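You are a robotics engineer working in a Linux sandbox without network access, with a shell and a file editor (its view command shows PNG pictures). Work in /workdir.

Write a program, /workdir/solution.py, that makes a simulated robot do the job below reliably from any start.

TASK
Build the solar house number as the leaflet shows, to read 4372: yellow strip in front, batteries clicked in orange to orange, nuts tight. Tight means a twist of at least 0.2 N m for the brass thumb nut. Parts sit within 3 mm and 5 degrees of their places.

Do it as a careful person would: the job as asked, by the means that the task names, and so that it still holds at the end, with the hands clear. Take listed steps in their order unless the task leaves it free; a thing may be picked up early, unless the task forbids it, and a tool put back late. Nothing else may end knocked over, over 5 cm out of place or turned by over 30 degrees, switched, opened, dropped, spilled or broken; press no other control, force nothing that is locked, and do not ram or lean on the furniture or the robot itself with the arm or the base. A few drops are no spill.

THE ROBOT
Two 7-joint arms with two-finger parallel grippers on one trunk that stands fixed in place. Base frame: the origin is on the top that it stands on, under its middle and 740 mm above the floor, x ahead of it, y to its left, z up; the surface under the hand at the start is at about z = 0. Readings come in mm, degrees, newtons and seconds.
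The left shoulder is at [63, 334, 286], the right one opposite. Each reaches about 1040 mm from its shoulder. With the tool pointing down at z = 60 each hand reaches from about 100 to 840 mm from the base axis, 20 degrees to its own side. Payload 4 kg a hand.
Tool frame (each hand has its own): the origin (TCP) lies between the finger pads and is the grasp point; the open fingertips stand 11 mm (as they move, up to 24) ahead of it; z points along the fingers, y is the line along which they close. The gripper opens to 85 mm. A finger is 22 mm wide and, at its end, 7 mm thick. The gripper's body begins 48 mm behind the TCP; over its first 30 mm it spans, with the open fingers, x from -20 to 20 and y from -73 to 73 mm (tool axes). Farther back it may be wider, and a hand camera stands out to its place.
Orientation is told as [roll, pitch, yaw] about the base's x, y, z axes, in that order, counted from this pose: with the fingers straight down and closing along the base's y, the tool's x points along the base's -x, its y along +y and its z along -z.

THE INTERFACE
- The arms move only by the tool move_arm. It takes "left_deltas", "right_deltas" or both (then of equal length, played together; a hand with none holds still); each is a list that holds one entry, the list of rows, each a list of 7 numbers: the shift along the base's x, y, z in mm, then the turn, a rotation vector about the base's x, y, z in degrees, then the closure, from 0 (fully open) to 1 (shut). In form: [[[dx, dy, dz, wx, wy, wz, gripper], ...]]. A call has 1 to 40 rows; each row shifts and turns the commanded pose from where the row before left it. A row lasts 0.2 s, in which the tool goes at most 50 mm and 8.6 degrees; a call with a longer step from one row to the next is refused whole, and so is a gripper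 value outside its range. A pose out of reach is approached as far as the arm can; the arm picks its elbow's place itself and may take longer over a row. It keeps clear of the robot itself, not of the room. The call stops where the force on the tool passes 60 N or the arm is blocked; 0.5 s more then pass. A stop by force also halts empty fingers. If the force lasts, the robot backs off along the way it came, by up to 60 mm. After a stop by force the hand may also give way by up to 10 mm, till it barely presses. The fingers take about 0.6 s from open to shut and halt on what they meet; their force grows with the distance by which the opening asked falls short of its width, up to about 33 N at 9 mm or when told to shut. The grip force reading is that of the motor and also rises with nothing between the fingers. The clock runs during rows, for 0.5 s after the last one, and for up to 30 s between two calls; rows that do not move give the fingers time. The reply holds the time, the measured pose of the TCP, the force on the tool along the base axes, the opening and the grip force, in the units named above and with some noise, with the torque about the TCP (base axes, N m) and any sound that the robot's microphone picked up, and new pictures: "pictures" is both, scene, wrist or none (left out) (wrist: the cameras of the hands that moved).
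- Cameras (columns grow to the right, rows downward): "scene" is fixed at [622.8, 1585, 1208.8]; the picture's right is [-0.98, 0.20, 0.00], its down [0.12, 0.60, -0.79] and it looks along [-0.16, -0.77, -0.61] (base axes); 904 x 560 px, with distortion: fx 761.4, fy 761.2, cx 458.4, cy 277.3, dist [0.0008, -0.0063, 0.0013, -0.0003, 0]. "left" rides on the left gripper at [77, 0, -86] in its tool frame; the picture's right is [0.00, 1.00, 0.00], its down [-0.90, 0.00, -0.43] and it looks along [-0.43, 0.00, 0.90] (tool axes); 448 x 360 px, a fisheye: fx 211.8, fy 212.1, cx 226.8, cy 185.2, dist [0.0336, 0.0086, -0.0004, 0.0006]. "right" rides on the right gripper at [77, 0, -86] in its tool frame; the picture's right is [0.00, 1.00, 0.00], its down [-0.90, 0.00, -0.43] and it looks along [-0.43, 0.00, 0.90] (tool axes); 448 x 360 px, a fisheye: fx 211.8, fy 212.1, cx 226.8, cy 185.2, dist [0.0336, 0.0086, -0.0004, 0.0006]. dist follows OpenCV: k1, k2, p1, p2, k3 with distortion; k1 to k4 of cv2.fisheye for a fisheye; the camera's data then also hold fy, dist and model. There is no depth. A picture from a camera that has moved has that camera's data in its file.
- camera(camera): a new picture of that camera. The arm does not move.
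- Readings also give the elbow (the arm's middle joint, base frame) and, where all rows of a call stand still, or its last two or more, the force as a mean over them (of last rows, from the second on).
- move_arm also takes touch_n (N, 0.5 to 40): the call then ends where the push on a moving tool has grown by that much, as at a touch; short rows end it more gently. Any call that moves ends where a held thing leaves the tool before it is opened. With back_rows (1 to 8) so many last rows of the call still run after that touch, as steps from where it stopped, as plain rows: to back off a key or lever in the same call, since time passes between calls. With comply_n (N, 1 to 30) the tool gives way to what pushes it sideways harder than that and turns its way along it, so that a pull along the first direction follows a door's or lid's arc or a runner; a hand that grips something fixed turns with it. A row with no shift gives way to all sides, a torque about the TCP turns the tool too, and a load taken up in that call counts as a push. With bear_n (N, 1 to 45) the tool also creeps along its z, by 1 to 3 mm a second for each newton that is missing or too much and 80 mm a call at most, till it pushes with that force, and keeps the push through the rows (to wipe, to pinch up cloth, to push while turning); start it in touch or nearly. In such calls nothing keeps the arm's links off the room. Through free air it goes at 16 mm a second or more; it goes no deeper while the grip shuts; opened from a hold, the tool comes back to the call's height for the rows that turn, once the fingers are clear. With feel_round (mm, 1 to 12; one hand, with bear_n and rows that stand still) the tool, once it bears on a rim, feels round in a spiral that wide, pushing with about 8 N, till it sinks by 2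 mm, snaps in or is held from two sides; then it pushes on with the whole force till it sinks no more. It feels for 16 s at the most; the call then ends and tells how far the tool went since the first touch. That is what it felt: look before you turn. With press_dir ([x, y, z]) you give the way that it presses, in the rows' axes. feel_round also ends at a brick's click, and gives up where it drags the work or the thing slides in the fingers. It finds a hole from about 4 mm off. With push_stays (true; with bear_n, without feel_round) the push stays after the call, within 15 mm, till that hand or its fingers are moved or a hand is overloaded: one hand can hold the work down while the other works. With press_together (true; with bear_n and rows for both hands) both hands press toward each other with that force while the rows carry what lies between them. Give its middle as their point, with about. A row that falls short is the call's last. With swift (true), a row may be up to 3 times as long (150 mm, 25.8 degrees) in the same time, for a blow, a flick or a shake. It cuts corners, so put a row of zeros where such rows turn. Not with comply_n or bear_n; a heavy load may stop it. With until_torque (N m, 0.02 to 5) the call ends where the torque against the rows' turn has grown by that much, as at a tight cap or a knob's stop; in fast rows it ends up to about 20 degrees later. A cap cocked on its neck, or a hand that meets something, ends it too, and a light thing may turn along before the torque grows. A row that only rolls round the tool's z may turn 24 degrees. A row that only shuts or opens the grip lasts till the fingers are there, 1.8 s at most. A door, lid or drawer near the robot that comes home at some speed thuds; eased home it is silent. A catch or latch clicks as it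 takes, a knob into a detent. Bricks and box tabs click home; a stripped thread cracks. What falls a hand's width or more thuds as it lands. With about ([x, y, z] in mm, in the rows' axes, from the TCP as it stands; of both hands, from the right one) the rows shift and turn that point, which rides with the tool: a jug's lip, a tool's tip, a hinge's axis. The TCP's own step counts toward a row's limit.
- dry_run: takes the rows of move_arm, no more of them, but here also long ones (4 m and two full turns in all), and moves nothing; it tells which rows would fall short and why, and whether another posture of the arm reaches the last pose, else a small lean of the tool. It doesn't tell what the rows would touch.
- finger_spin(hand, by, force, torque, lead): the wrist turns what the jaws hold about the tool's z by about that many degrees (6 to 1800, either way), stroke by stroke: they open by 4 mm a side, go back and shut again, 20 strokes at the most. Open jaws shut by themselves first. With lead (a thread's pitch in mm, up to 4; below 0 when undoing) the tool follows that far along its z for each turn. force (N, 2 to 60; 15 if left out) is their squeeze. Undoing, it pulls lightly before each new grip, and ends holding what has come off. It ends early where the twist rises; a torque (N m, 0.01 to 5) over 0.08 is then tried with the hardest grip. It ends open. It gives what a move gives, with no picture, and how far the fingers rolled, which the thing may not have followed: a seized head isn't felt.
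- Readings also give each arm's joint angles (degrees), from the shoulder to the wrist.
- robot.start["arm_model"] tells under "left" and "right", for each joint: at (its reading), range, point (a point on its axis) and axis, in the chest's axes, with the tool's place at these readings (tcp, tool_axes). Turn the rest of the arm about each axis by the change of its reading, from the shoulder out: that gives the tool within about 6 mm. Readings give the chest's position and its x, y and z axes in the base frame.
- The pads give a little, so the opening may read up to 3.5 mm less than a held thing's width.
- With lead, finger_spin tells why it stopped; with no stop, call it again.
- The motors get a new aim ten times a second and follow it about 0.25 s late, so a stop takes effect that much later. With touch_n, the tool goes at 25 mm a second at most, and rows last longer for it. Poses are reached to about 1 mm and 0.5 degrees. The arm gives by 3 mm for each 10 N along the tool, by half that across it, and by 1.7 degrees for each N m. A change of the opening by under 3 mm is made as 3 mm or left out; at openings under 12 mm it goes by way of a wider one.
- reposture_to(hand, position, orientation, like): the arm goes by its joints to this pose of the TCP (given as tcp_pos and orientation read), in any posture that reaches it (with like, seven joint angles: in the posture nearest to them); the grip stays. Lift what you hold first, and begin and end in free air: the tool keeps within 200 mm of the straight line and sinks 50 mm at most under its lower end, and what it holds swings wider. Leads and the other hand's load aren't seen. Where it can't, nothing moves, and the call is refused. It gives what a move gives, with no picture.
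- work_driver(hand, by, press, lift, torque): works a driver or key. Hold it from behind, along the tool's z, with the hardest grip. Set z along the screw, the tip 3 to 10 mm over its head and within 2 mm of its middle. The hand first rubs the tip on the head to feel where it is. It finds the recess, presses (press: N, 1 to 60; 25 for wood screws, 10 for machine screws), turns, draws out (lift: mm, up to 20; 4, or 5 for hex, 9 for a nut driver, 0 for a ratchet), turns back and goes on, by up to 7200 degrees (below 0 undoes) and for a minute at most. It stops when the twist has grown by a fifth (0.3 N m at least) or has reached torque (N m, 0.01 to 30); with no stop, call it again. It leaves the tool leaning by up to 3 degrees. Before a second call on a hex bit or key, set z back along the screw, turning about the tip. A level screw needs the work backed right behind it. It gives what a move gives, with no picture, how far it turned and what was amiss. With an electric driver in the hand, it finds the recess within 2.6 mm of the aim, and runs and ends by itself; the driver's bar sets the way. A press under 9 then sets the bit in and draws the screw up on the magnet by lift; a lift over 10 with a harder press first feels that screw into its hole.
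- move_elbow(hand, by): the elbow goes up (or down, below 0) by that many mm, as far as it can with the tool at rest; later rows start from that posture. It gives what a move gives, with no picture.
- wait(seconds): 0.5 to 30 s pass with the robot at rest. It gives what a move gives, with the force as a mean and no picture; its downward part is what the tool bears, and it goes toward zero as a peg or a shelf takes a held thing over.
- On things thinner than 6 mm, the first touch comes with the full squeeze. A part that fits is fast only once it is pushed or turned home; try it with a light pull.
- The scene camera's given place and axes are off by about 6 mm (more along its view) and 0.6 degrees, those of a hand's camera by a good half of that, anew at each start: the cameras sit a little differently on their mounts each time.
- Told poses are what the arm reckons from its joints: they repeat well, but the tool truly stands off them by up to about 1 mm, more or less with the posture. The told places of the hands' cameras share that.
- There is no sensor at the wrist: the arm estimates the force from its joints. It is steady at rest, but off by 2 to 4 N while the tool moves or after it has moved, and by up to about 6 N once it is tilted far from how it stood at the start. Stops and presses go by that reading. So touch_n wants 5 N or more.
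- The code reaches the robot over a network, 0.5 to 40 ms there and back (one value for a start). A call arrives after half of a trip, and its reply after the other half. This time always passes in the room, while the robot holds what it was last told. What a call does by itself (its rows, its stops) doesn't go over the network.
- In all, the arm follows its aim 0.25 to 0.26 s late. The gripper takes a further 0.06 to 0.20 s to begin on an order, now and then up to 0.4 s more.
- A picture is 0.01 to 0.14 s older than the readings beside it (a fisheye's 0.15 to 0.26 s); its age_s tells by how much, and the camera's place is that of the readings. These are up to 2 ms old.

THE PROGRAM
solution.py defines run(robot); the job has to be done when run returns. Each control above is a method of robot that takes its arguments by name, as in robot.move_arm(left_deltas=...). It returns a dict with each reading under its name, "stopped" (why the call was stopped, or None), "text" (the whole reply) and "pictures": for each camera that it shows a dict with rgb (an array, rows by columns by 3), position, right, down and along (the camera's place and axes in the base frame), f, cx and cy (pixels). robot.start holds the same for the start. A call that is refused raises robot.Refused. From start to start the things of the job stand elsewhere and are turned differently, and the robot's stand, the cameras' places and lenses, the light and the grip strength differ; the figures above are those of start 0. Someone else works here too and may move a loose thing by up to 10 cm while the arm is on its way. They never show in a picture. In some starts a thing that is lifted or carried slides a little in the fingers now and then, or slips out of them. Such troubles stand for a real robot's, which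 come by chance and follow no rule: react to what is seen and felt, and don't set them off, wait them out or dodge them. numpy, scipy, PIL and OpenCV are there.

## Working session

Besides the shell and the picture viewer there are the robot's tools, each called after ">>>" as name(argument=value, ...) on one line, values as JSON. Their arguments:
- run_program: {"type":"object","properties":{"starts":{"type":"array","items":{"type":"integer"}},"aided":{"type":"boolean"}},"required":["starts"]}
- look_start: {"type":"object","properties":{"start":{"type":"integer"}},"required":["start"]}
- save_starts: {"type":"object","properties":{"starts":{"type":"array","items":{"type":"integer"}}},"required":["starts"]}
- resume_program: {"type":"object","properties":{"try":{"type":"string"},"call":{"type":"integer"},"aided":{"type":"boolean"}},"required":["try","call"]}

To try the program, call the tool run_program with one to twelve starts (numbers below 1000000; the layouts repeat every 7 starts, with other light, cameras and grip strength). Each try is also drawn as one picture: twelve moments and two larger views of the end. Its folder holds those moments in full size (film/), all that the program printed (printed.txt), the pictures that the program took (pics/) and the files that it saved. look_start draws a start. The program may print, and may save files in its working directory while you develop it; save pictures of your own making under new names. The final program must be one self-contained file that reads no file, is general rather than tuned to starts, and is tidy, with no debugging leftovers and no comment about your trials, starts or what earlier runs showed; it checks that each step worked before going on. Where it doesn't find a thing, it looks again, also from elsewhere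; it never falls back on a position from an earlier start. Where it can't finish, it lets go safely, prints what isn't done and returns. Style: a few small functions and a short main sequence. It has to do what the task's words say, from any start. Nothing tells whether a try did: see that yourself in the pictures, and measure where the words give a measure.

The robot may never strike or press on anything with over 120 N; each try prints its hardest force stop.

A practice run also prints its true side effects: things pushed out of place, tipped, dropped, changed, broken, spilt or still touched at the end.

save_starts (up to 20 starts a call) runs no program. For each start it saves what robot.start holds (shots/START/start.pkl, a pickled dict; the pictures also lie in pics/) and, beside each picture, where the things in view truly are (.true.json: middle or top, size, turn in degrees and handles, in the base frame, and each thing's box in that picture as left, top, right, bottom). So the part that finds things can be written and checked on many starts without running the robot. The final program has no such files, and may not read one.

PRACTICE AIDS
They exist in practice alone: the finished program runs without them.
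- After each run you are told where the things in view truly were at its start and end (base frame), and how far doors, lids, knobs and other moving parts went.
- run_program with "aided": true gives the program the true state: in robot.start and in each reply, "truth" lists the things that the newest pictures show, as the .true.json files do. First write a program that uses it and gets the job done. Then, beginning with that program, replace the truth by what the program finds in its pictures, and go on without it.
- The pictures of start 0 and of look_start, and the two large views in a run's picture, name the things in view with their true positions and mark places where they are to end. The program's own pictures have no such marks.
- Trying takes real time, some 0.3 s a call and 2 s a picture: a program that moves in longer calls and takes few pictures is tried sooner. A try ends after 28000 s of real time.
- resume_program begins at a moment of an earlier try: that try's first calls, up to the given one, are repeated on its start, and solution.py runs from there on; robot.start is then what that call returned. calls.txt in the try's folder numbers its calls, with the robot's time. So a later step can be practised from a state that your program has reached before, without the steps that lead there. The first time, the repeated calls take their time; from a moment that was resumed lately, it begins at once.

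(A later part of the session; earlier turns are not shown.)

```bash
cd /workdir; cat src/f_look.py src/e_robot.py
```

```text
# ---------------------------------------------------------------- keeping track of things

SEARCH_TIME = 4000


def parts_of(bench, kind):
    return [part for part in bench.parts if part.kind is kind]


def loose(bench, kind):
    return [part for part in parts_of(bench, kind) if part.carrier is None]


def forget(bench, part):
    bench.parts.remove(part)
    bench.lost[part.kind] = part.middle


def on_table(kind, spread):
    """The freedom of a part that rests somewhere within this many mm."""
    return spread, spread, 0, 0, 0, 0 if kind is NUT else spread * 150 / np.ptp(kind.shape.bounds[:, 0])


def measure(part, views, freedom, others, reaches):
    """Fit a guessed part to the views and turn it the way its colours show; returns how well it agrees."""
    for _ in range(2):
        share = fit([(view, part) for view in views], {part: freedom}, others, reaches)[part]
        turned = part.pose @ turn(z=180)
        if part.kind is LEAFLET or resemblance(part.kind, turned, views) < resemblance(part.kind, part.pose, views) + 0.1:
            break
        part.local = turned
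    return np.nan_to_num(share)


def resting_parts(kind, rest, views, centre, radius, others, rough=False):
    """The resting parts of this kind whose colours and edges the views show within the radius, the plainest first."""
    parts = [Part(kind, guess) for _, guess in likely_poses(kind, rest, views, centre, radius, 0.5 if rough else 1.25)]
    shares = {part: measure(part, views, on_table(kind, 8), others, (12, 8, 5) if rough else (6, 4, 2)) for part in parts}
    return [part for part in sorted(parts, key=shares.get, reverse=True) if shares[part] > 0.5]


def fallen_parts(kind, views, centre, radius, others, level=0):
    """The parts of this kind that the views show lying in any way at this level, with how well they agree."""
    rests = [shift(z=level) @ rest for rest in [kind.rest, *kind.falls]]
    guesses = [found for rest in rests for found in likely_poses(kind, rest, views, centre, radius, 0.5)]
    spins, freedom = (range(0, 360, 60), (6, 6, 1.5, 2, 2, 25)) if kind is NUT else ([0], (8, 8, 6, 8, 8, 12))
    shares = {}
    for (_, guess), spin in itertools.product(sorted(guesses, key=lambda found: -found[0])[:18], spins):
        if spin and abs(guess[2, 2]) > 0.99:
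            continue
        part = Part(kind, advance(guess, np.r_[np.zeros(5), spin]))
        part.fallen = True
        share = measure(part, views, freedom, others, (8, 6, 4, 3, 2, 1.3))
        part.fallen = False
        if share > 0.5 and -4 < kind.lowest(part.pose) - level < 28:
            shares[part] = share
            if kind is BATTERY:  # it looks the same however it has rolled
                part.local = shift(*part.middle) @ turn(z=heading(part.pose)) @ turn(y=-np.degrees(np.arcsin(part.pose[2, 0])))
            if part.tilt < (2 if kind in (RAIL, HOOD) else 7):
                part.local = shift(*part.middle) @ turn(z=heading(part.pose)) @ shift(*-kind.middle)
                measure(part, views, on_table(kind, 4), others, (4, 2))
    return shares


def over_frame(bench, point, margin):
    return (np.abs(place(inverse(bench.frame.pose), point)) < FRAME.shape.bounds[1] + margin)[:2].all()


def perched_parts(bench, kind, views, centre, level):
    """The parts of this kind that have dropped onto what is built up to this level, with how well they agree."""
    if not over_frame(bench, centre, 40):
        return {}
    for view in views:
        view.hide([part for part in bench.parts if part not in stack(bench)])
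    shares = fallen_parts(kind, views, centre, 100, bench.parts, level)
    return {part: share for part, share in shares.items() if over_frame(bench, part.middle, 0)}


def spot(bench, kind, views, centre, radius, rough=False, level=None):
    """Bring up to date which loose parts of this kind lie within the radius; returns the new ones.

    Given the level at which they are fitted, it also looks for fallen ones, there and on the table.
    """
    for part in loose(bench, kind):
        if np.abs(part.pose[:2, 3] - centre[:2]).max() < radius:
            if fit([(view, part) for view in views], {part: on_table(kind, 3)}, bench.parts)[part] < 0.5:
                forget(bench, part)
    known, shares = len(bench.parts), perched_parts(bench, kind, views, centre, level) if level else {}
    for view in views:
        view.hide(bench.parts)
    shares |= dict.fromkeys(resting_parts(kind, kind.rest, views, centre, radius, bench.parts, rough), 0.6)
    shares |= fallen_parts(kind, views, centre, radius, bench.parts) if level else {}
    for part in sorted(shares, key=shares.get, reverse=True):
        if len(parts_of(bench, kind)) < kind.count and not any(map(part.overlaps, parts_of(bench, kind) + parts_of(bench, FRAME))):
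            bench.parts.append(part)
    for part in loose(bench, kind):
        if kind is TILE and not part.digit:
            read_digit(part, views, bench.parts)
    return bench.parts[known:]


def calibrate(bench, views):
    """Measure how the cameras sit on the hands, from the finger pads and the long parts."""
    parts = [part for kind in (FRAME, RAIL, HOOD) for part in loose(bench, kind)]
    freedom = {part: on_table(part.kind, 5) for part in parts} | {arm.camera: (4, 4, 6, 0.6, 0.6, 0.6) for arm in bench.arms}
    fit([(view, part) for view in views for part in parts + [view.arm]], freedom, bench.parts, (8, 5, 3, 2))


def look_round(bench, arm):
    """Views in four directions from above where the hand stands."""
    start = arm.joints
    for angle in np.arange(0, 360, 90) * -np.sign(start[6]):
        bench.travel(arm, start + np.r_[np.zeros(6), angle])
        yield arm.look()


def choose_parking(arm, wall):
    """Pick the posture farthest round and out to the arm's own side that keeps off the wall."""
    side = np.sign(arm.chain.shoulder[1])
    for angle, radius in [(angle, 200) for angle in range(-40, 111, 10)] + [(110, 290), (110, 380)]:
        tool = shift(*arm.chain.shoulder[:2], 430) @ turn(z=side * angle + 180) @ shift(x=-radius) @ TOOL_DOWN
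        postures, swivel = arm.chain.postures(tool)
        costs = swivel + arm.chain.awkwardness(postures)
        centres, radii = arm.chain.balls(postures[[costs.argmin()]], hand_balls(OPEN))
        if (wall.kind.shape.distance(place(inverse(wall.pose), centres)) - radii).min() < 4 * MARGIN:
            return
        arm.parked = postures[costs.argmin()]


def survey(bench):
    """Find the frame, the things to keep clear of and as much of the kit as shows."""
    for arm in bench.arms:
        arm.reach(shift(z=max(0, 360 - arm.pose[2, 3])) @ arm.pose)
    views = [view for arm in bench.arms for view in look_round(bench, arm)]
    for y in (0, 150, -150, None):
        for arm in bench.arms:
            arm.parked = arm.joints
        spot(bench, FRAME, views, (300, 0), 650, rough=True)
        if loose(bench, FRAME):
            bench.frame = loose(bench, FRAME)[0]
            calibrate(bench, views)
            if spot(bench, LEAFLET, views, place(bench.frame.pose, (0, 250, 0)), 250, rough=True):
                break
        if y is None:
            raise Setback("the frame and the leaflet were not found")
        if bench.look_at((300, y, 0), Z, 460):
            views += look_round(bench, bench.active)
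    for kind in (HOOD, RAIL, TILE, BATTERY, NUT):
        spot(bench, kind, views, bench.frame.pose[:3, 3], 700)
        if kind is RAIL:
            calibrate(bench, views)
    wall = Part(WALL, back_edge(views, bench.frame.pose) @ shift(y=-15))
    bench.parts.append(wall)
    bench.floor = ABOVE_PARTS
    for arm in bench.arms:
        choose_parking(arm, wall)


def search_points(bench, start):
    """Points on the table, beginning under the start."""
    points = place(bench.frame.pose, [(x, y, 0) for x in range(-500, 501, 250) for y in (-330, -110, 110)])
    return np.r_[[start * [1, 1, 0]], points[np.linalg.norm(points - start, axis=1).argsort()]]


def inspect(bench, kind, point, level):
    """Look at a point from four sides for parts of this kind, however they lie; returns the new ones."""
    sides = [(bench.frame.pose @ turn(z=angle))[:3, 0] for angle in (-90, 0, 90, 180)]
    aim = point + over_frame(bench, point, 40) * level * Z
    views = [bench.look_at(aim, Z + 0.7 * side) or bench.look_at(aim, Z + 0.3 * side) for side in sides]
    views = [view for view in views if view]
    return spot(bench, kind, views, point, 200, level=level) if views else []


def find(bench, kind, digit, level):
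    """The loose parts of this kind and digit, else tiles that lie on their digit; searches the table for them."""
    unread = [part.middle for part in loose(bench, kind) if not part.digit] + [bench.frame.middle]
    for point in search_points(bench, bench.lost.get(kind, unread[0])):
        parts = loose(bench, kind)
        wanted = [part for part in parts if part.digit == digit] or [part for part in parts if not part.digit and part.tilt > 20]
        if wanted and kind not in bench.lost:
            return wanted
        if bench.active.reply["time_s"] > SEARCH_TIME:
            break
        for part in inspect(bench, kind, point, level):
            if np.linalg.norm((part.middle - point)[:2]) > 70 and not part.digit:
                forget(bench, part)
                inspect(bench, kind, part.middle * [1, 1, 0], level)
        bench.lost.pop(kind, None)
    raise Missing(f"no loose {kind.name} was found")


def track_loose(bench, arm, part, spread):
    """Measure a loose part anew; if it is gone, all parts of its kind are looked for again."""
    if not fit([(arm.look(), part)], {part: on_table(part.kind, spread)}, bench.parts, (5, 3, 2))[part] > 0.5:
        for other in [other for other in loose(bench, part.kind) if other is not part] + [part]:
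            forget(bench, other)
        raise Setback(f"the {part.kind.name} is no longer where it was")


def stack(bench):
    """The frame and the long parts that are on it, from the bottom up."""
    return [bench.frame] + [part for kind in (RAIL, HOOD) for part in parts_of(bench, kind) if part.carrier is bench.frame]


def track_frame(bench, view, spread):
    """Measure the frame anew, and search for it if it has been moved."""
    parts, before = stack(bench), [part.local for part in stack(bench)]
    freedom = {part: (0.4, 0.4, 0.2, 0, 0, 0.15) for part in parts} | {bench.frame: on_table(FRAME, spread)}
    shares = fit([(view, part) for part in parts], freedom, bench.parts, (5, 3, 2))
    if not np.fmax.reduce([*shares.values()]) < 0.45:
        return
    for part, local in zip(parts, before):
        part.local = local
    top = parts[-1]
    for point in search_points(bench, bench.frame.middle)[:6]:
        view = bench.look_at(point, Z, 420)
        if view:
            others = [part for part in bench.parts if part.carrier is None and part is not bench.frame]
            view.hide(others)
            for found in resting_parts(top.kind, shift(z=top.pose[2, 3]), [view], point, 200, others):
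                options = [found.pose @ turn(z=angle) @ inverse(top.pose) @ bench.frame.pose for angle in (0, 180)]
                bench.frame.local = min(options, key=lambda option: gap(option, bench.frame.pose)[1])
                raise Setback("the frame has been moved")
    raise Missing("the frame was not found again")


def rail_lift(bench, rail, view):
    """How far above its seat the view shows the rail."""
    lifted = Part(RAIL, shift(z=4) @ rail.pose)
    fit([(view, lifted)], {lifted: (1, 1, 5, 0, 0, 0.3)}, [part for part in bench.parts if part is not rail], (5, 3, 2))
    return lifted.pose[2, 3] - rail.pose[2, 3]


def track_load(bench, view):
    """Measure how the held part sits in the fingers, and search for its pose if it has sunk or pivoted."""
    load, large = view.arm.load, view.arm.load.kind not in (BATTERY, NUT)
    pads = Part(None, shift(*place(view.tool, 18 * Z)) @ facing(Z, view.tool[:3, 1]))  # between them, with z straight down
    start, others = inverse(pads.pose) @ view.tool @ load.local, [part for part in bench.parts if part is not load]

    def attempt(fall, tilt, freedom, reaches):
        guess = Part(load.kind, shift(z=fall) @ turn(y=tilt) @ start, pads)
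        share = np.nan_to_num(fit([(view, guess)], {guess: freedom}, others, reaches, np.zeros(3))[guess])
        return share - gap(start, guess.local)[1] / 50, guess

    share, best = attempt(0, 0, (0.4, 0.3, 0.2, 0.5, 0.3, 0.4) if large else (0.15, 0.3, 1, 0, 0.2, 0), (4, 3, 2))
    if share < (0.75 if large else 0.4):
        freedom = (0.6, 0.3, 2, 1.5, 3, 0.4) if large else (0, 0.3, 2, 0, 3, 0)
        slid = max([attempt(fall, tilt, freedom, (9, 5, 3, 2)) for fall in (0, 4, 9)[:2 + large]
                    for tilt in (0, -8, 8, -16, 16)], key=lambda found: found[0])
        share, best = slid if slid[0] > max(share + 0.15, 0.5) else (share, best)
    if share <= 0.3:
        raise Setback(f"the {load.kind.name} sits badly in the fingers")
    load.local = inverse(view.tool) @ best.pose


# ---------------------------------------------------------------- moving

OPEN, MARGIN, SWITCH_COST = 85, 12, 30
CARRY_HEIGHT, ABOVE_PARTS, ABOVE_LEAFLET = 170, 130, 270


class Setback(Exception):
    """Something went wrong that another attempt may put right."""


class Blocked(Setback):
    """The arm has no free way to where it should go."""


class Missing(Exception):
    """The job cannot go on."""


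class Arm:
    """One arm with its latest readings, its camera and what it holds."""

    def __init__(self, robot, hand):
        self.robot, self.hand, self.closure, self.load, self.kind = robot, hand, 0.0, None, None
        self.chain = Chain(robot.start["arm_model"][hand], robot.start["chest position"])
        self.read(robot.start)
        picture = robot.start["pictures"][hand]
        axes = Rotation.from_matrix(np.transpose([picture["right"], picture["down"], picture["along"]])).as_matrix()
        self.camera = Part(None, inverse(self.pose) @ pose(picture["position"], axes), self)
        self.table, self.parked, self.trail = table_colour(picture["rgb"]), self.joints, [self.joints]

    def read(self, reply):
        def reading(name):
            return np.array(reply[f"{self.hand}_{name}"])

        rotation = Rotation.from_euler("xyz", reading("orientation"), degrees=True).as_matrix()
        self.reply, self.pose = reply, pose(reading("tcp_pos"), rotation) @ TOOL_DOWN
        self.joints, self.width, self.force = reading("joint angles"), reading("grip_width"), reading("ft_force")
        if self.load and self.width < 4:
            raise Setback(f"the {self.load.kind.name} slipped out of the fingers")

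    def play(self, steps, **options):
        rows = [[*map(float, step), self.closure] for step in steps]
        self.read(self.robot.move_arm(**{f"{self.hand}_deltas": [rows]}, **options))

    def move(self, target, pace=35, **options):
        """Go straight to the target; tells whether the call ended early."""
        step = step_between(self.pose, target)
        count = min(int(max(np.linalg.norm(step[:3]) / pace, np.linalg.norm(step[3:]) / 6)) + 1, 40)
        self.play([step / count] * count, **options)
        return bool(self.reply["stopped"])

    def reach(self, target, within=3):
        """Go straight to the target through free air, and correct what the arm falls short."""
        for _ in range(3):
            if self.move(target) or np.linalg.norm(step_between(self.pose, target) / [within, within, 3, 3, 3, 0.7 * within]) < 1:
                break
        if self.reply["stopped"] or gap(self.pose, target)[0] > 5:
            raise Setback("the arm was held up")

    def touch_down(self, target, force, pace=10):
        """Go down toward the target till the hand presses with this force; returns how far above it that is."""
        for _ in range(3):
            before = self.pose[2, 3]
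            if not self.move(shift(z=-6 - 1.2 * force) @ target, pace, touch_n=force):
                raise Setback("nothing was there to touch")
            if min(before - self.pose[2, 3], self.pose[2, 3] - target[2, 3]) < 1.5:
                break
        return self.pose[2, 3] - target[2, 3]

    def aim_jaws(self, width):
        """Set the opening for the next move."""
        self.closure = float(np.clip(1 - width / OPEN, 0, 1))

    def grip(self, width):
        self.aim_jaws(width)
        self.play(np.zeros((1, 6)))

    def swing(self, goal):
        """Go to a posture by the joints."""
        self.trail = [goal, self.joints, *self.trail[:22]]
        for posture in np.linspace(self.joints, goal, int(np.abs(goal - self.joints).max() / 60) + 2)[1:]:
            tool = self.chain.frames([posture])[2][0] @ TOOL_DOWN
            orientation = Rotation.from_matrix(tool[:3, :3]).as_euler("xyz", degrees=True)
            try:
                self.read(self.robot.reposture_to(hand=self.hand, position=tool[:3, 3].tolist(),
                                                  orientation=orientation.tolist(), like=posture.tolist()))
            except self.robot.Refused:
                for tool in self.chain.frames(np.linspace(self.joints, posture, 5)[1:])[2]:
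                    self.reach(tool)
            if self.reply["stopped"]:
                raise Setback("the arm was held up")

    def look(self):
        self.play(np.zeros((1, 6)), pictures="wrist")
        return View(self.reply["pictures"][self.hand], self)

    def balls(self):
        """Balls in the tool frame that fill the hand and what it holds."""
        return np.concatenate([hand_balls(self.width), *([load_balls(self.load)] if self.load else [])])


def load_balls(part):
    low, high = part.kind.shape.bounds
    counts = np.ceil((high - low) / 26).astype(int)
    cell = (high - low) / counts
    centres = place(part.local, low + (np.indices(counts).reshape(3, -1).T + 0.5) * cell)
    return np.c_[centres, np.full(len(centres), np.linalg.norm(cell) / 2)]


def ball_gaps(centres, radii, other_centres, other_radii):
    """How far each ball is from the nearest of the other balls."""
    distances = np.linalg.norm(centres[..., None, :] - other_centres[..., None, :, :], axis=-1)
    return (distances - other_radii).min(-1) - radii


class Bench:
    """The two arms and what is known of the things around them. One arm works while the other is parked."""

    def __init__(self, robot):
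        self.arms = [Arm(robot, hand) for hand in HANDS]
        self.parts, self.floor, self.active = [Part(STAND, shift())], ABOVE_LEAFLET, self.arms[0]
        self.frame, self.lost, self.bare, self.failed, self.random = None, {}, [], [], np.random.default_rng(0)

    def other(self, arm):
        return self.arms[arm is self.arms[0]]

    @contextlib.contextmanager
    def without(self, part):
        """Plan as if this part had been taken away."""
        parts, self.parts = self.parts, [other for other in self.parts if other is not part]
        yield
        self.parts = parts

    def room(self, arm, postures, balls, floor, taken=None, beside=None):
        """The least free distance around the arm in each posture.

        The fingers may touch the part to be taken; the other arm is parked or in the posture beside.
        """
        other = self.other(arm)
        centres, radii = arm.chain.balls(postures, balls)
        neighbour = other.chain.balls([other.parked if beside is None else beside], hand_balls(OPEN))
        gaps = [ball_gaps(centres, radii, *neighbour) - 10, centres[:, ELBOW:, 2] - radii[ELBOW:] - floor,
                ball_gaps(centres[:, HAND:], radii[HAND:], centres[:, :ELBOW], radii[:ELBOW]) - 5]
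        for part in self.parts:
            if part is not arm.load:
                some = slice(ELBOW // 2, FINGERS if part is taken else None)
                gaps.append(part.kind.shape.distance(place(inverse(part.pose), centres[:, some])) - radii[some])
        return np.concatenate(gaps, 1).min(1)

    def approach(self, arm, targets, balls, width=OPEN, taken=None):
        """Cost and posture at the first target from which straight moves lead safely through the rest; inf if none."""
        if all(map(arm.chain.spans, targets)):
            postures, swivel = arm.chain.postures(targets[0])
            clear = self.room(arm, postures, balls, self.floor) > MARGIN / 2
            ways, through = arm.chain.follow(postures[clear], targets if clear.any() else [])
            costs = swivel[clear] + arm.chain.awkwardness(ways).max(1) + 0.1 * np.abs(ways[:, 0] - arm.joints).max(1)
            for index in [index for index in costs.argsort() if through[index]][:6]:
                if self.room(arm, ways[index], hand_balls(width), 0, taken).min() > 0.5:
                    return costs[index], ways[index, 0]
        return np.inf, None

    def route(self, arm, goal, clearance):
        """The quickest way to the goal through earlier and random postures that keeps this clearance; empty if none."""
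        def room(postures):
            return self.room(arm, postures, arm.balls(), self.floor, beside=self.other(arm).joints)

        def passable(start, end):
            postures = np.linspace(start, end, int(np.abs(end - start).max() / 2.5) + 2)
            away = np.abs(postures[:, None] - nodes[:2]).max(2)
            return (room(postures) > np.minimum((room(nodes[:2]) - 4 + clearance / 20 * away).min(1), clearance)).all()

        nodes = arm.joints + self.random.choice([0, 0.25, 0.5, 0.75, 1], (500, 1)) * (goal - arm.joints)
        nodes += self.random.normal(size=(500, 7)) * [30, 25, 15, 25, 15, 20, 20] * self.random.uniform(0.1, 1.5, (500, 1))
        nodes = np.r_[[arm.parked], arm.trail, nodes[arm.chain.allows(nodes)]]
        nodes = np.r_[[arm.joints, goal], nodes[room(nodes) > clearance][:130]]
        lengths, checked = np.linalg.norm((nodes[:, None] - nodes) * [1, 1, 1, 1, 1, 1, 0.5], axis=2) + 15, set()
        for _ in range(400):
            path, before = [1], dijkstra(lengths, indices=0, return_predecessors=True)[1]
            while path[0] > 0:
                path.insert(0, before[path[0]])
            if path[0] < 0:
                break
            for a, b in set(zip(path, path[1:])) - checked:
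                checked.add((a, b))
                lengths[a, b] = lengths[b, a] = lengths[a, b] * passable(nodes[a], nodes[b])
            if lengths[path[:-1], path[1:]].all():
                return nodes[path[1:]]
        return []

    def travel(self, arm, goal):
        if np.ptp(arm.chain.balls([arm.joints, goal], arm.balls())[0], axis=0).max() > 10:
            way = next(filter(len, (self.route(arm, goal, clearance) for clearance in (30, 20, 12, 6))), None)
            if way is None:
                raise Blocked("no free way for the arm")
            for posture in way:
                arm.swing(posture)

    def bring(self, arm, goal):
        """Park the other arm and take this one to the posture."""
        self.active, other = arm, self.other(arm)
        self.travel(other, other.parked)
        self.travel(arm, goal)

    def look_at(self, point, towards, distance=320):
        """A view of the point from about this direction, or None if no hand gets there."""
        arms = [self.active] if self.active.load else self.arms
        for lean in (0, 18):
            options = []
            for arm, spin, roll in itertools.product(arms, range(0, 360, 90) if lean else [0], range(0, 360, 45)):
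                camera = shift(*point) @ facing(towards) @ turn(z=spin) @ turn(x=lean) @ turn(z=roll) @ shift(z=-distance)
                cost, posture = self.approach(arm, [camera @ shift(*-arm.camera.local[:3, 3])], arm.balls())
                options.append((cost + SWITCH_COST * (arm is not self.active), arm, posture))
            cost, arm, posture = min(options, key=lambda option: option[0])
            if cost < np.inf:
                with contextlib.suppress(Blocked):
                    self.bring(arm, posture)
                    return arm.look()
        return None


def facing(direction, across=(0.1, 1, 0)):
    """The turn of a tool that comes from this direction and closes about along across."""
    along = -unit(np.asarray(direction, float))
    ahead = unit(np.cross(across, along))
    return pose(rotation=np.c_[ahead, np.cross(along, ahead), along])
```

```bash
cd /workdir; cat src/a_geometry.py src/b_parts.py src/c_arm.py
```

```text
import contextlib
import functools
import itertools

import cv2
import numpy as np
from scipy.sparse.csgraph import dijkstra
from scipy.spatial.transform import Rotation

HANDS = ("left", "right")
X, Y, Z = np.eye(3)


# ---------------------------------------------------------------- poses and solids

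def pose(position=(0, 0, 0), rotation=np.eye(3)):
    matrix = np.eye(4)
    matrix[:3, :3], matrix[:3, 3] = rotation, position
    return matrix


def shift(x=0.0, y=0.0, z=0.0):
    return pose((x, y, z))


def turn(x=0.0, y=0.0, z=0.0):
    """The pose that turns by this rotation vector, in degrees."""
    return pose(rotation=Rotation.from_rotvec([x, y, z], degrees=True).as_matrix())


def inverse(matrix):
    return pose(-matrix[:3, :3].T @ matrix[:3, 3], matrix[:3, :3].T)


def place(matrix, points):
    return np.asarray(points, float) @ matrix[:3, :3].T + matrix[:3, 3]


def step_between(start, end):
    """Shift and rotation vector, in the outer frame, that lead from one pose to another."""
    spin = Rotation.from_matrix(end[:3, :3] @ start[:3, :3].T).as_rotvec(degrees=True)
    return np.r_[end[:3, 3] - start[:3, 3], spin]


def advance(start, step, pivot=None):
    """The pose reached from the start by a shift and a turn about the outer frame's axes, through its origin or a pivot."""
    pivot = start[:3, 3] if pivot is None else pivot
    return shift(*pivot + step[:3]) @ turn(*step[3:]) @ shift(*-pivot) @ start


def gap(start, end):
    """Distance and angle between two poses."""
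    step = step_between(start, end)
    return np.linalg.norm(step[:3]), np.linalg.norm(step[3:])


def unit(vectors):
    return vectors / (np.linalg.norm(vectors, axis=-1, keepdims=True) + 1e-12)


def heading(matrix):
    return np.degrees(np.arctan2(matrix[1, 0], matrix[0, 0]))


def slant(matrix):
    return np.degrees(np.arccos(np.clip(matrix[2, 2], -1, 1)))


def prism(bottom, top, colour):
    """A convex solid between two rings of corners; colour None stands for one whose edges are not used."""
    return np.array(bottom, float), np.array(top, float), colour


def box(xs, ys, zs, colour):
    ring = [(xs[0], ys[0]), (xs[1], ys[0]), (xs[1], ys[1]), (xs[0], ys[1])]
    return prism(*[[(x, y, z) for x, y in ring] for z in zs], colour)


def rod(start, end, radius, colour, end_radius=None, sides=20):
    axis = unit(np.subtract(end, start, dtype=float))
    across = unit(np.cross(axis, Y if abs(axis[1]) < 0.9 else X))
    angles = np.arange(sides)[:, None] * 2 * np.pi / sides
    ring = (np.cos(angles) * across + np.sin(angles) * np.cross(axis, across)) * (1 + 3.3 / sides ** 2)
    return prism(start + radius * ring, end + (end_radius or radius) * ring, colour)


class Shape:
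    """A union of convex solids, with their faces and edges laid out for ray casting."""

    def __init__(self, solids):
        corners, normals, offsets, edges, owners = [], [], [], [], []
        for index, (bottom, top, _) in enumerate(solids):
            count, corner, face = len(bottom), len(corners), len(normals)
            middle = (bottom.mean(0) + top.mean(0)) / 2
            for a, b, c in [(bottom[i], bottom[i - 1], top[i]) for i in range(count)] + [bottom[:3], top[:3]]:
                normal = unit(np.cross(b - a, c - a))
                normals.append(normal * np.sign(normal @ (a - middle)))
                offsets.append(normals[-1] @ a)
                owners.append(index)
            for i in range(count):
                a, b, side = corner + i, corner + (i - 1) % count, face + i
                edges += [(a, b, side, face + count), (a + count, b + count, side, face + count + 1),
                          (a, a + count, side, face + (i + 1) % count)]
            corners += [*bottom, *top]
        self.corners, self.normals, self.offsets = np.array(corners), np.array(normals), np.array(offsets)
        self.edges, self.owners = np.array(edges), np.array(owners)
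        self.first_faces = np.searchsorted(owners, np.arange(len(solids)))
        self.colours = np.array([solids[owner][2] or (np.nan,) * 3 for owner in owners], float)
        self.pieces = [((bottom.mean(0) + top.mean(0)) / 2, colour) for bottom, top, colour in solids]
        self.bounds = np.array([self.corners.min(0), self.corners.max(0)])

    def cast(self, origins, rays):
        """Depth (inf for a miss) and face of each ray's first hit."""
        origins, rays = np.broadcast_arrays(origins, rays + 1e-9)
        depth, face = np.full(len(rays), np.inf), np.zeros(len(rays), int)
        slabs = (self.bounds[:, None] - origins) / rays
        near = slabs.min(0).max(1) < slabs.max(0).min(1)
        if near.any():
            slope = rays[near] @ self.normals.T + 1e-12
            reach = (self.offsets - origins[near] @ self.normals.T) / slope
            inward = np.where(slope < 0, reach, -np.inf)
            enter = np.maximum.reduceat(inward, self.first_faces, axis=1)
            leave = np.minimum.reduceat(np.where(slope > 0, reach, np.inf), self.first_faces, axis=1)
            enter[(enter > leave) | (enter < 0)] = np.inf
            depth[near] = enter.min(1)
            face[near] = np.where(self.owners == enter.argmin(1)[:, None], inward, -np.inf).argmax(1)
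        return depth, face

    def front_edges(self, origin):
        """The edges of the coloured faces that are turned to the origin."""
        facing = (self.normals @ origin > self.offsets) & ~np.isnan(self.colours[:, 0])
        return self.edges[facing[self.edges[:, 2:]].any(1)]

    def distance(self, points):
        """A lower bound of each point's distance from the shape."""
        distance = np.linalg.norm(points - np.clip(points, *self.bounds), axis=-1)
        near = distance < 100
        beyond_faces = np.maximum.reduceat(points[near] @ self.normals.T - self.offsets, self.first_faces, axis=1)
        distance[near] = np.maximum(beyond_faces.min(1), distance[near])
        return distance


# ---------------------------------------------------------------- the kit
# Each part has x to the right, -y to the front and z up, as the leaflet shows it.

WOOD, BLACK, GREY, WHITE = (200, 168, 118), (48, 47, 50), (100, 102, 108), (215, 213, 208)
STEEL, YELLOW, BRASS, SHADOW = (170, 168, 165), (215, 190, 100), (170, 135, 40), (45, 37, 22)
ORANGE, GREEN, BLUE, TIN = (205, 105, 35), (45, 125, 65), (32, 38, 72), (105, 88, 65)
SLOTS, BAYS, STUDS = (-102, -34, 34, 102), (-66, 0, 66), (-150, 150)
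DIGITS = {  # the stroke of each digit on its tile, as (x, z)
    "2": [(-13, 58), (-8, 67), (1, 68), (9, 62), (9, 52), (-11, 24), (18, 24)],
    "3": [(-11, 64), (-3, 69), (6, 66), (9, 57), (3, 47), (-3, 46), (7, 41), (10, 31), (4, 22), (-5, 21), (-12, 25)],
    "4": [(8, 18), (8, 70), (-14, 39), (17, 39)],
    "5": [(12, 67), (-7, 67), (-7, 47), (3, 49), (10, 42), (10, 30), (3, 22), (-6, 21), (-13, 25)],
    "7": [(-16, 66), (12, 66), (-8, 20)]}


def frame_solids():
    solids = [box((-164, 164), (-39.4, 39.4), (0, 13), BLACK), box((-50.3, 50.3), (-34.1, -21.8), (13, 14.3), YELLOW)]
    solids += [box((max(x - 9.5, -139), min(x + 9.5, 139)), (-10, 10), (13, 78), BLACK) for x in range(-136, 137, 68)]
    for x in STUDS:
        solids += [rod((x, 0, 13), (x, 0, 106), 7.8, BLACK), rod((x, 0, 106), (x, 0, 127.5), 3, STEEL),
                   rod((x, 0, 127.5), (x, 0, 129), 3, STEEL, end_radius=2)]
    return solids


def rail_solids():
    solids = [box((-165, 165), (-24, 24), (0, 11), GREY), box((-129, 129), (-26.3, -23.9), (2, 9), YELLOW)]
    for x in BAYS:
        solids += [box((x + 25.8, x + 28.7), (-7.8, 7.8), (10, 22), ORANGE),
                   box((x - 28.7, x - 25.8), (-7.8, 7.8), (10, 22), STEEL),
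                   box((x + 16.1, x + 24.1), (-17.4, -15.4), (10, 11.2), WHITE),
                   box((x + 19.1, x + 21.1), (-20.4, -12.4), (10, 11.2), WHITE)]
    return solids + [rod((x, 0, -0.1), (x, 0, 11.1), 3.9, SHADOW) for x in STUDS]


def hood_solids():
    return [box((-165, 165), (-23.9, 23.9), (0, 5.6), BLACK), box((-105.7, 105.7), (-23.9, 23.9), (5, 23.4), BLACK),
            box((-100.5, 100.5), (-20.3, 20.3), (20, 23.7), BLUE)]


def battery_solids():
    return [rod((-24.6, 0, 0), (9.2, 0, 0), 6.9, GREEN), rod((9.2, 0, 0), (23.4, 0, 0), 6.9, ORANGE),
            rod((-24.8, 0, 0), (-24, 0, 0), 4.9, TIN), rod((23, 0, 0), (25, 0, 0), 2.6, TIN)]


def nut_solids():
    return [rod((0, 0, 0), (0, 0, 6), 8, BRASS), rod((0, 0, 6), (0, 0, 16), 13.1, BRASS),
            rod((0, 0, -0.1), (0, 0, 16.1), 3.4, SHADOW)]


def stand_solids():
    """The mast and the columns of the arms."""
    return [rod((0, 0, 0), (0, 0, 48), 52, None), box((-100, 80), (-30, 30), (48, 112), None),
            rod((10, 0, 100), (-210, 0, 900), 24, None, sides=12),
            *[rod((60, y, z), (60, y, 240), radius, None) for y in (330, -330) for z, radius in ((0, 50), (50, 64))]]


class Kind:
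    """A sort of thing: its shape, its number, the height at which it is laid out, how it may fall and be pinched.

    A fall is a tilt about x, a tilt about y and the height of the lowest corner.
    A pinch is a point, the direction across the pads, the width there and how far the tips reach below the point.
    """

    def __init__(self, name, solids, count=1, height=0, falls=(), pinches=()):
        self.name, self.shape, self.count, self.rest, self.pinches = name, Shape(solids), count, shift(z=height), pinches
        self.middle, self.falls = self.shape.bounds.mean(0), []
        for about_x, about_y, above in falls:
            tilted = turn(x=about_x) @ turn(y=about_y) @ shift(*-self.middle)
            self.falls.append(shift(z=above - self.lowest(tilted)) @ tilted)

    def lowest(self, where):
        return place(where, self.shape.corners)[:, 2].min()


ALONG = (0, -20, 20, -50, 50, -85, 85)
FRAME = Kind("frame", frame_solids())
RAIL = Kind("rail", rail_solids(), falls=[(0, 0, 5), (0, 6, 0), (0, -6, 0), (180, 0, 0), (146, 0, 0), (-146, 0, 0)],
            pinches=[((x, -1.1, 6), Y, 50.3, 4) for x in ALONG])
HOOD = Kind("hood", hood_solids(), falls=[(0, 0, 5), (0, 6, 0), (90, 0, 0), (180, 0, 0)],
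            pinches=[((x, 0, 12), across, width, 9) for x in ALONG for across, width in ((Y, 48), (Z, 23.7))])
TILE = Kind("tile", [box((-29.8, 29.8), (-3.95, 3.95), (0, 89.4), WHITE)], 5, 8,
            falls=list(itertools.product(range(0, 91, 15), (0, 30, 60, 90), (4, 18))),
            pinches=[((0, 0, 76), Y, 9, 17), ((0, 0, 76), X, 59.6, 3), ((0, 0, 45), X, 59.6, 3)])
BATTERY = Kind("battery", battery_solids(), 3, 13, falls=[(0, 0, 0)],
               pinches=[((0, 0, 0), Y, 13.7, 3.7), *[((0, y, 0), X, 49.5, 3.7) for y in (0, -6, 6)]])
NUT = Kind("nut", nut_solids(), 2, falls=[(0, 0, 8), (50, 0, 0), (90, 0, 0), (180, 0, 0)],
           pinches=[((0, 0, 11), turn(z=yaw)[:3, 0], 25.6, 3.7) for yaw in range(0, 180, 30)])
LEAFLET = Kind("leaflet", [prism(*[[(x, -96, 4), (x, -93, 2), (x, 57, 263), (x, 54, 265)] for x in (-210, 210)], WHITE),
                           prism(*[[(x, -85, 0), (x, 96, 0), (x, 55, 245)] for x in (-170, 170)], None)])
STAND = Kind("stand", stand_solids())
WALL = Kind("wall", [box((-2000, 2000), (0, 500), (0, 2000), None)])


class Part:
    """A thing whose pose is kept relative to what carries it: an arm, another part or, with None, the table."""

    def __init__(self, kind, local, carrier=None):
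        self.kind, self.local, self.carrier = kind, local, carrier
        self.digit, self.grip, self.fallen = None, None, False

    @property
    def pose(self):
        return self.local if self.carrier is None else self.carrier.pose @ self.local

    @property
    def middle(self):
        return place(self.pose, self.kind.middle)

    @property
    def tilt(self):
        return slant(self.pose)

    def distance(self, where):
        """How far its farthest corner is from where it would be in this pose."""
        return np.linalg.norm(place(self.pose - where, self.kind.shape.corners), axis=1).max()

    def overlaps(self, other):
        core = self.kind.middle + 0.07 * (np.indices((11, 11, 11)).reshape(3, -1).T - 5) * np.ptp(self.kind.shape.bounds, axis=0)
        return other.kind.shape.distance(place(inverse(other.pose) @ self.pose, core)).min() <= 0


# ---------------------------------------------------------------- arms

TOOL_DOWN = np.diag([-1.0, 1.0, -1.0, 1.0])
UPPER_ARM, FOREARM, WRIST_TO_TCP = 420.8, 314.4, 309.5
PAD = 10  # half the width of a finger pad
LIMIT_MARGIN = np.array([6, 6, 6, 2.5, 6, 5, 8])
ELBOW, HAND, FINGERS = 6, 12, 20  # where these begin in the list of an arm's balls


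def fingertip(width):
    """How far the fingertips stand ahead of the TCP at this opening."""
    return np.sqrt(57.15 ** 2 - (width / 2 - 4.9) ** 2) - 32.6


def hand_balls(width):
    """Balls (x, y, z, radius) in the tool frame that fill the gripper, its camera and the wrist."""
    tip = fingertip(width)
    balls = [(0, 0, -100, 44), (0, 0, -145, 44), (0, 0, -195, 45), (0, 0, -250, 56),
             (76, 0, -98, 24), (50, 0, -115, 20), (58, 28, -158, 24), (58, -28, -158, 24)]
    for side in (-1, 1):
        balls += [(x, side * (width / 2 + 4), tip - up, 4.5) for x in (-7, 7) for up in (4.5, 16, 28)]
        balls += [(0, side * (width / 2 + 13), tip - 50, 19), (0, side * (width / 4 + 32), -64, 20)]
    return np.array(balls, float)


def zyz_angles(rotations, flip):
    sign = -1 if flip else 1
    r = rotations
    return np.stack([np.arctan2(sign * r[:, 1, 2], sign * r[:, 0, 2]), sign * np.arccos(np.clip(r[:, 2, 2], -1, 1)),
                     np.arctan2(sign * r[:, 2, 1], -sign * r[:, 2, 0])], 1)


def waypoints(targets):
    """Poses at short steps along straight moves through the targets."""
    for start, end in zip(targets, targets[1:]):
        step = step_between(start, end)
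        count = int(max(np.linalg.norm(step[:3]) / 15, np.linalg.norm(step[3:]) / 6)) + 1
        yield from [advance(start, step * (index + 1) / count) for index in range(count)]


class Chain:
    """The kinematics of one arm; postures are rows of seven joint angles."""

    def __init__(self, model, chest):
        self.limits = np.transpose(model["range"]) + [LIMIT_MARGIN, -LIMIT_MARGIN]
        self.limits[0, [0, 1, 3]], self.limits[1, 0] = (-140, -45, 18), 105  # the arm stays in front, its elbow bent
        self.lay_out(np.add(model["point"], chest), unit(np.array(model["axis"])),
                     pose(np.add(model["tcp"], chest), np.transpose(model["tool_axes"])))
        self.lay_out(*[part[0] for part in self.frames(-np.array([model["at"]]))])
        self.signs = np.round(self.axes.sum(1))
        self.shoulder = np.array([*self.points[0, :2], self.points[1, 2]])

    def lay_out(self, points, axes, tool):
        self.points, self.axes, self.tool, self.twists = points, axes, tool, np.zeros((7, 1, 4, 4))
        self.twists[:, 0, :3] = np.stack([np.cross(axes, column) for column in (X, Y, Z, -points)], 2)

    def frames(self, postures):
        """Joint points, joint axes and tool pose of each posture."""
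        angles = np.radians(postures).T[..., None, None]
        turns = np.eye(4) + np.sin(angles) * self.twists + (1 - np.cos(angles)) * (self.twists @ self.twists)
        links = np.stack(list(itertools.accumulate(turns, np.matmul)), 1)
        points, axes = [(links[..., :3, :3] @ vectors[..., None])[..., 0] for vectors in (self.points, self.axes)]
        return points + links[..., :3, 3], axes, links[:, -1] @ self.tool

    def allows(self, postures):
        return ((postures > self.limits[0]) & (postures < self.limits[1])).all(-1)

    def spans(self, target):
        return 245 < np.linalg.norm(place(target, (0, 0, -WRIST_TO_TCP)) - self.shoulder) < UPPER_ARM + FOREARM - 8

    def converge(self, postures, target):
        """The postures near the given ones that reach the target, and which of them do."""
        for _ in range(3):
            points, axes, tools = self.frames(postures)
            spin = np.cross(tools[:, :3, :3], target[:3, :3], axis=-2).sum(2) / 2
            error = np.c_[target[:3, 3] - tools[:, :3, 3], 300 * spin]
            columns = np.concatenate([np.cross(axes, tools[:, None, :3, 3] - points), 300 * axes], 2)
            weights = np.linalg.solve(columns.transpose(0, 2, 1) @ columns + 4 * np.eye(6), error[..., None])
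            postures = postures + np.degrees(columns @ weights)[..., 0]
        return postures, (np.linalg.norm(error, axis=1) < 1) & self.allows(postures)

    def postures(self, target):
        """Postures that reach the target with the elbow at various places, and how far it is swung aside in each."""
        reach = place(target, (0, 0, -WRIST_TO_TCP)) - self.shoulder
        length, line = np.linalg.norm(reach), unit(reach)
        along = (UPPER_ARM ** 2 - FOREARM ** 2 + length ** 2) / (2 * length)
        up = unit(Z - line * line[2])
        swivel = np.radians([0, -8, 8, -18, 18, -30, 30, -45, 45, -60, 60])[:, None]
        outward = np.cos(swivel) * up + np.sin(swivel) * np.cross(line, up)
        elbow = line * along + np.sqrt(UPPER_ARM ** 2 - along ** 2) * outward
        upper, lower, hinge = unit(elbow), unit(reach - elbow), unit(np.cross(elbow, reach))
        upper_frame = np.stack([np.cross(hinge, upper), hinge, upper], 2)
        wrist_frame = np.stack([np.cross(hinge, lower), hinge, lower], 1) @ target[:3, :3] @ self.tool[:3, :3].T
        bend = np.arccos((upper * lower).sum(1))
        seeds = np.degrees(np.concatenate([np.c_[zyz_angles(upper_frame, a), bend, zyz_angles(wrist_frame, b)]
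                                           for a in (0, 1) for b in (0, 1)])) * self.signs
        postures, reached = self.converge(seeds, target)
        reached &= (np.abs(postures[:, 2]) < 110) & (np.abs(postures[:, 4]) < 120)
        return postures[reached], np.degrees(np.abs(np.tile(swivel[:, 0], 4)))[reached]

    def awkwardness(self, postures):
        """A cost for twisted links, a wrist that is bent back and joints near their limits."""
        cramp = np.clip(20 - np.minimum(postures - self.limits[0], self.limits[1] - postures), 0, None)
        return 0.3 * np.abs(postures[..., [2, 4]]).sum(-1) + 100 * (postures[..., 5] < 8) + cramp @ [1, 1, 1, 0.5, 1, 1, 2]

    def follow(self, postures, targets):
        """The postures passed from each given one on straight tool moves through the targets, and which get through."""
        passed, through = [postures], np.ones(len(postures), bool)
        for target in waypoints(targets):
            postures, reached = self.converge(postures, target)
            through &= reached & (np.abs(postures - passed[-1]).max(1) < 25)
            passed.append(postures)
        return np.stack(passed, 1), through

    def balls(self, postures, tool_balls):
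        """Centres and radii of the balls that fill the arm from the shoulder to what it holds."""
        points, axes, tools = self.frames(postures)
        shoulder, elbow, wrist = np.broadcast_to(self.shoulder, points[:, 0].shape), points[:, 3], points[:, 5]
        links = [shoulder + share * (elbow - shoulder) for share in (0, .17, .33, .5, .67, .83, 1)]
        links += [elbow + share * (wrist - elbow) for share in (.2, .4, .6, .8, 1)]
        hand = tool_balls[:, :3] @ tools[:, :3, :3].transpose(0, 2, 1) + tools[:, None, :3, 3]
        radii = [62, 64, 66, 60, 58, 60, 66, 58, 50, 42, 48, 54]
        return np.concatenate([np.stack(links, 1), hand], 1), np.r_[radii, tool_balls[:, 3]]
```

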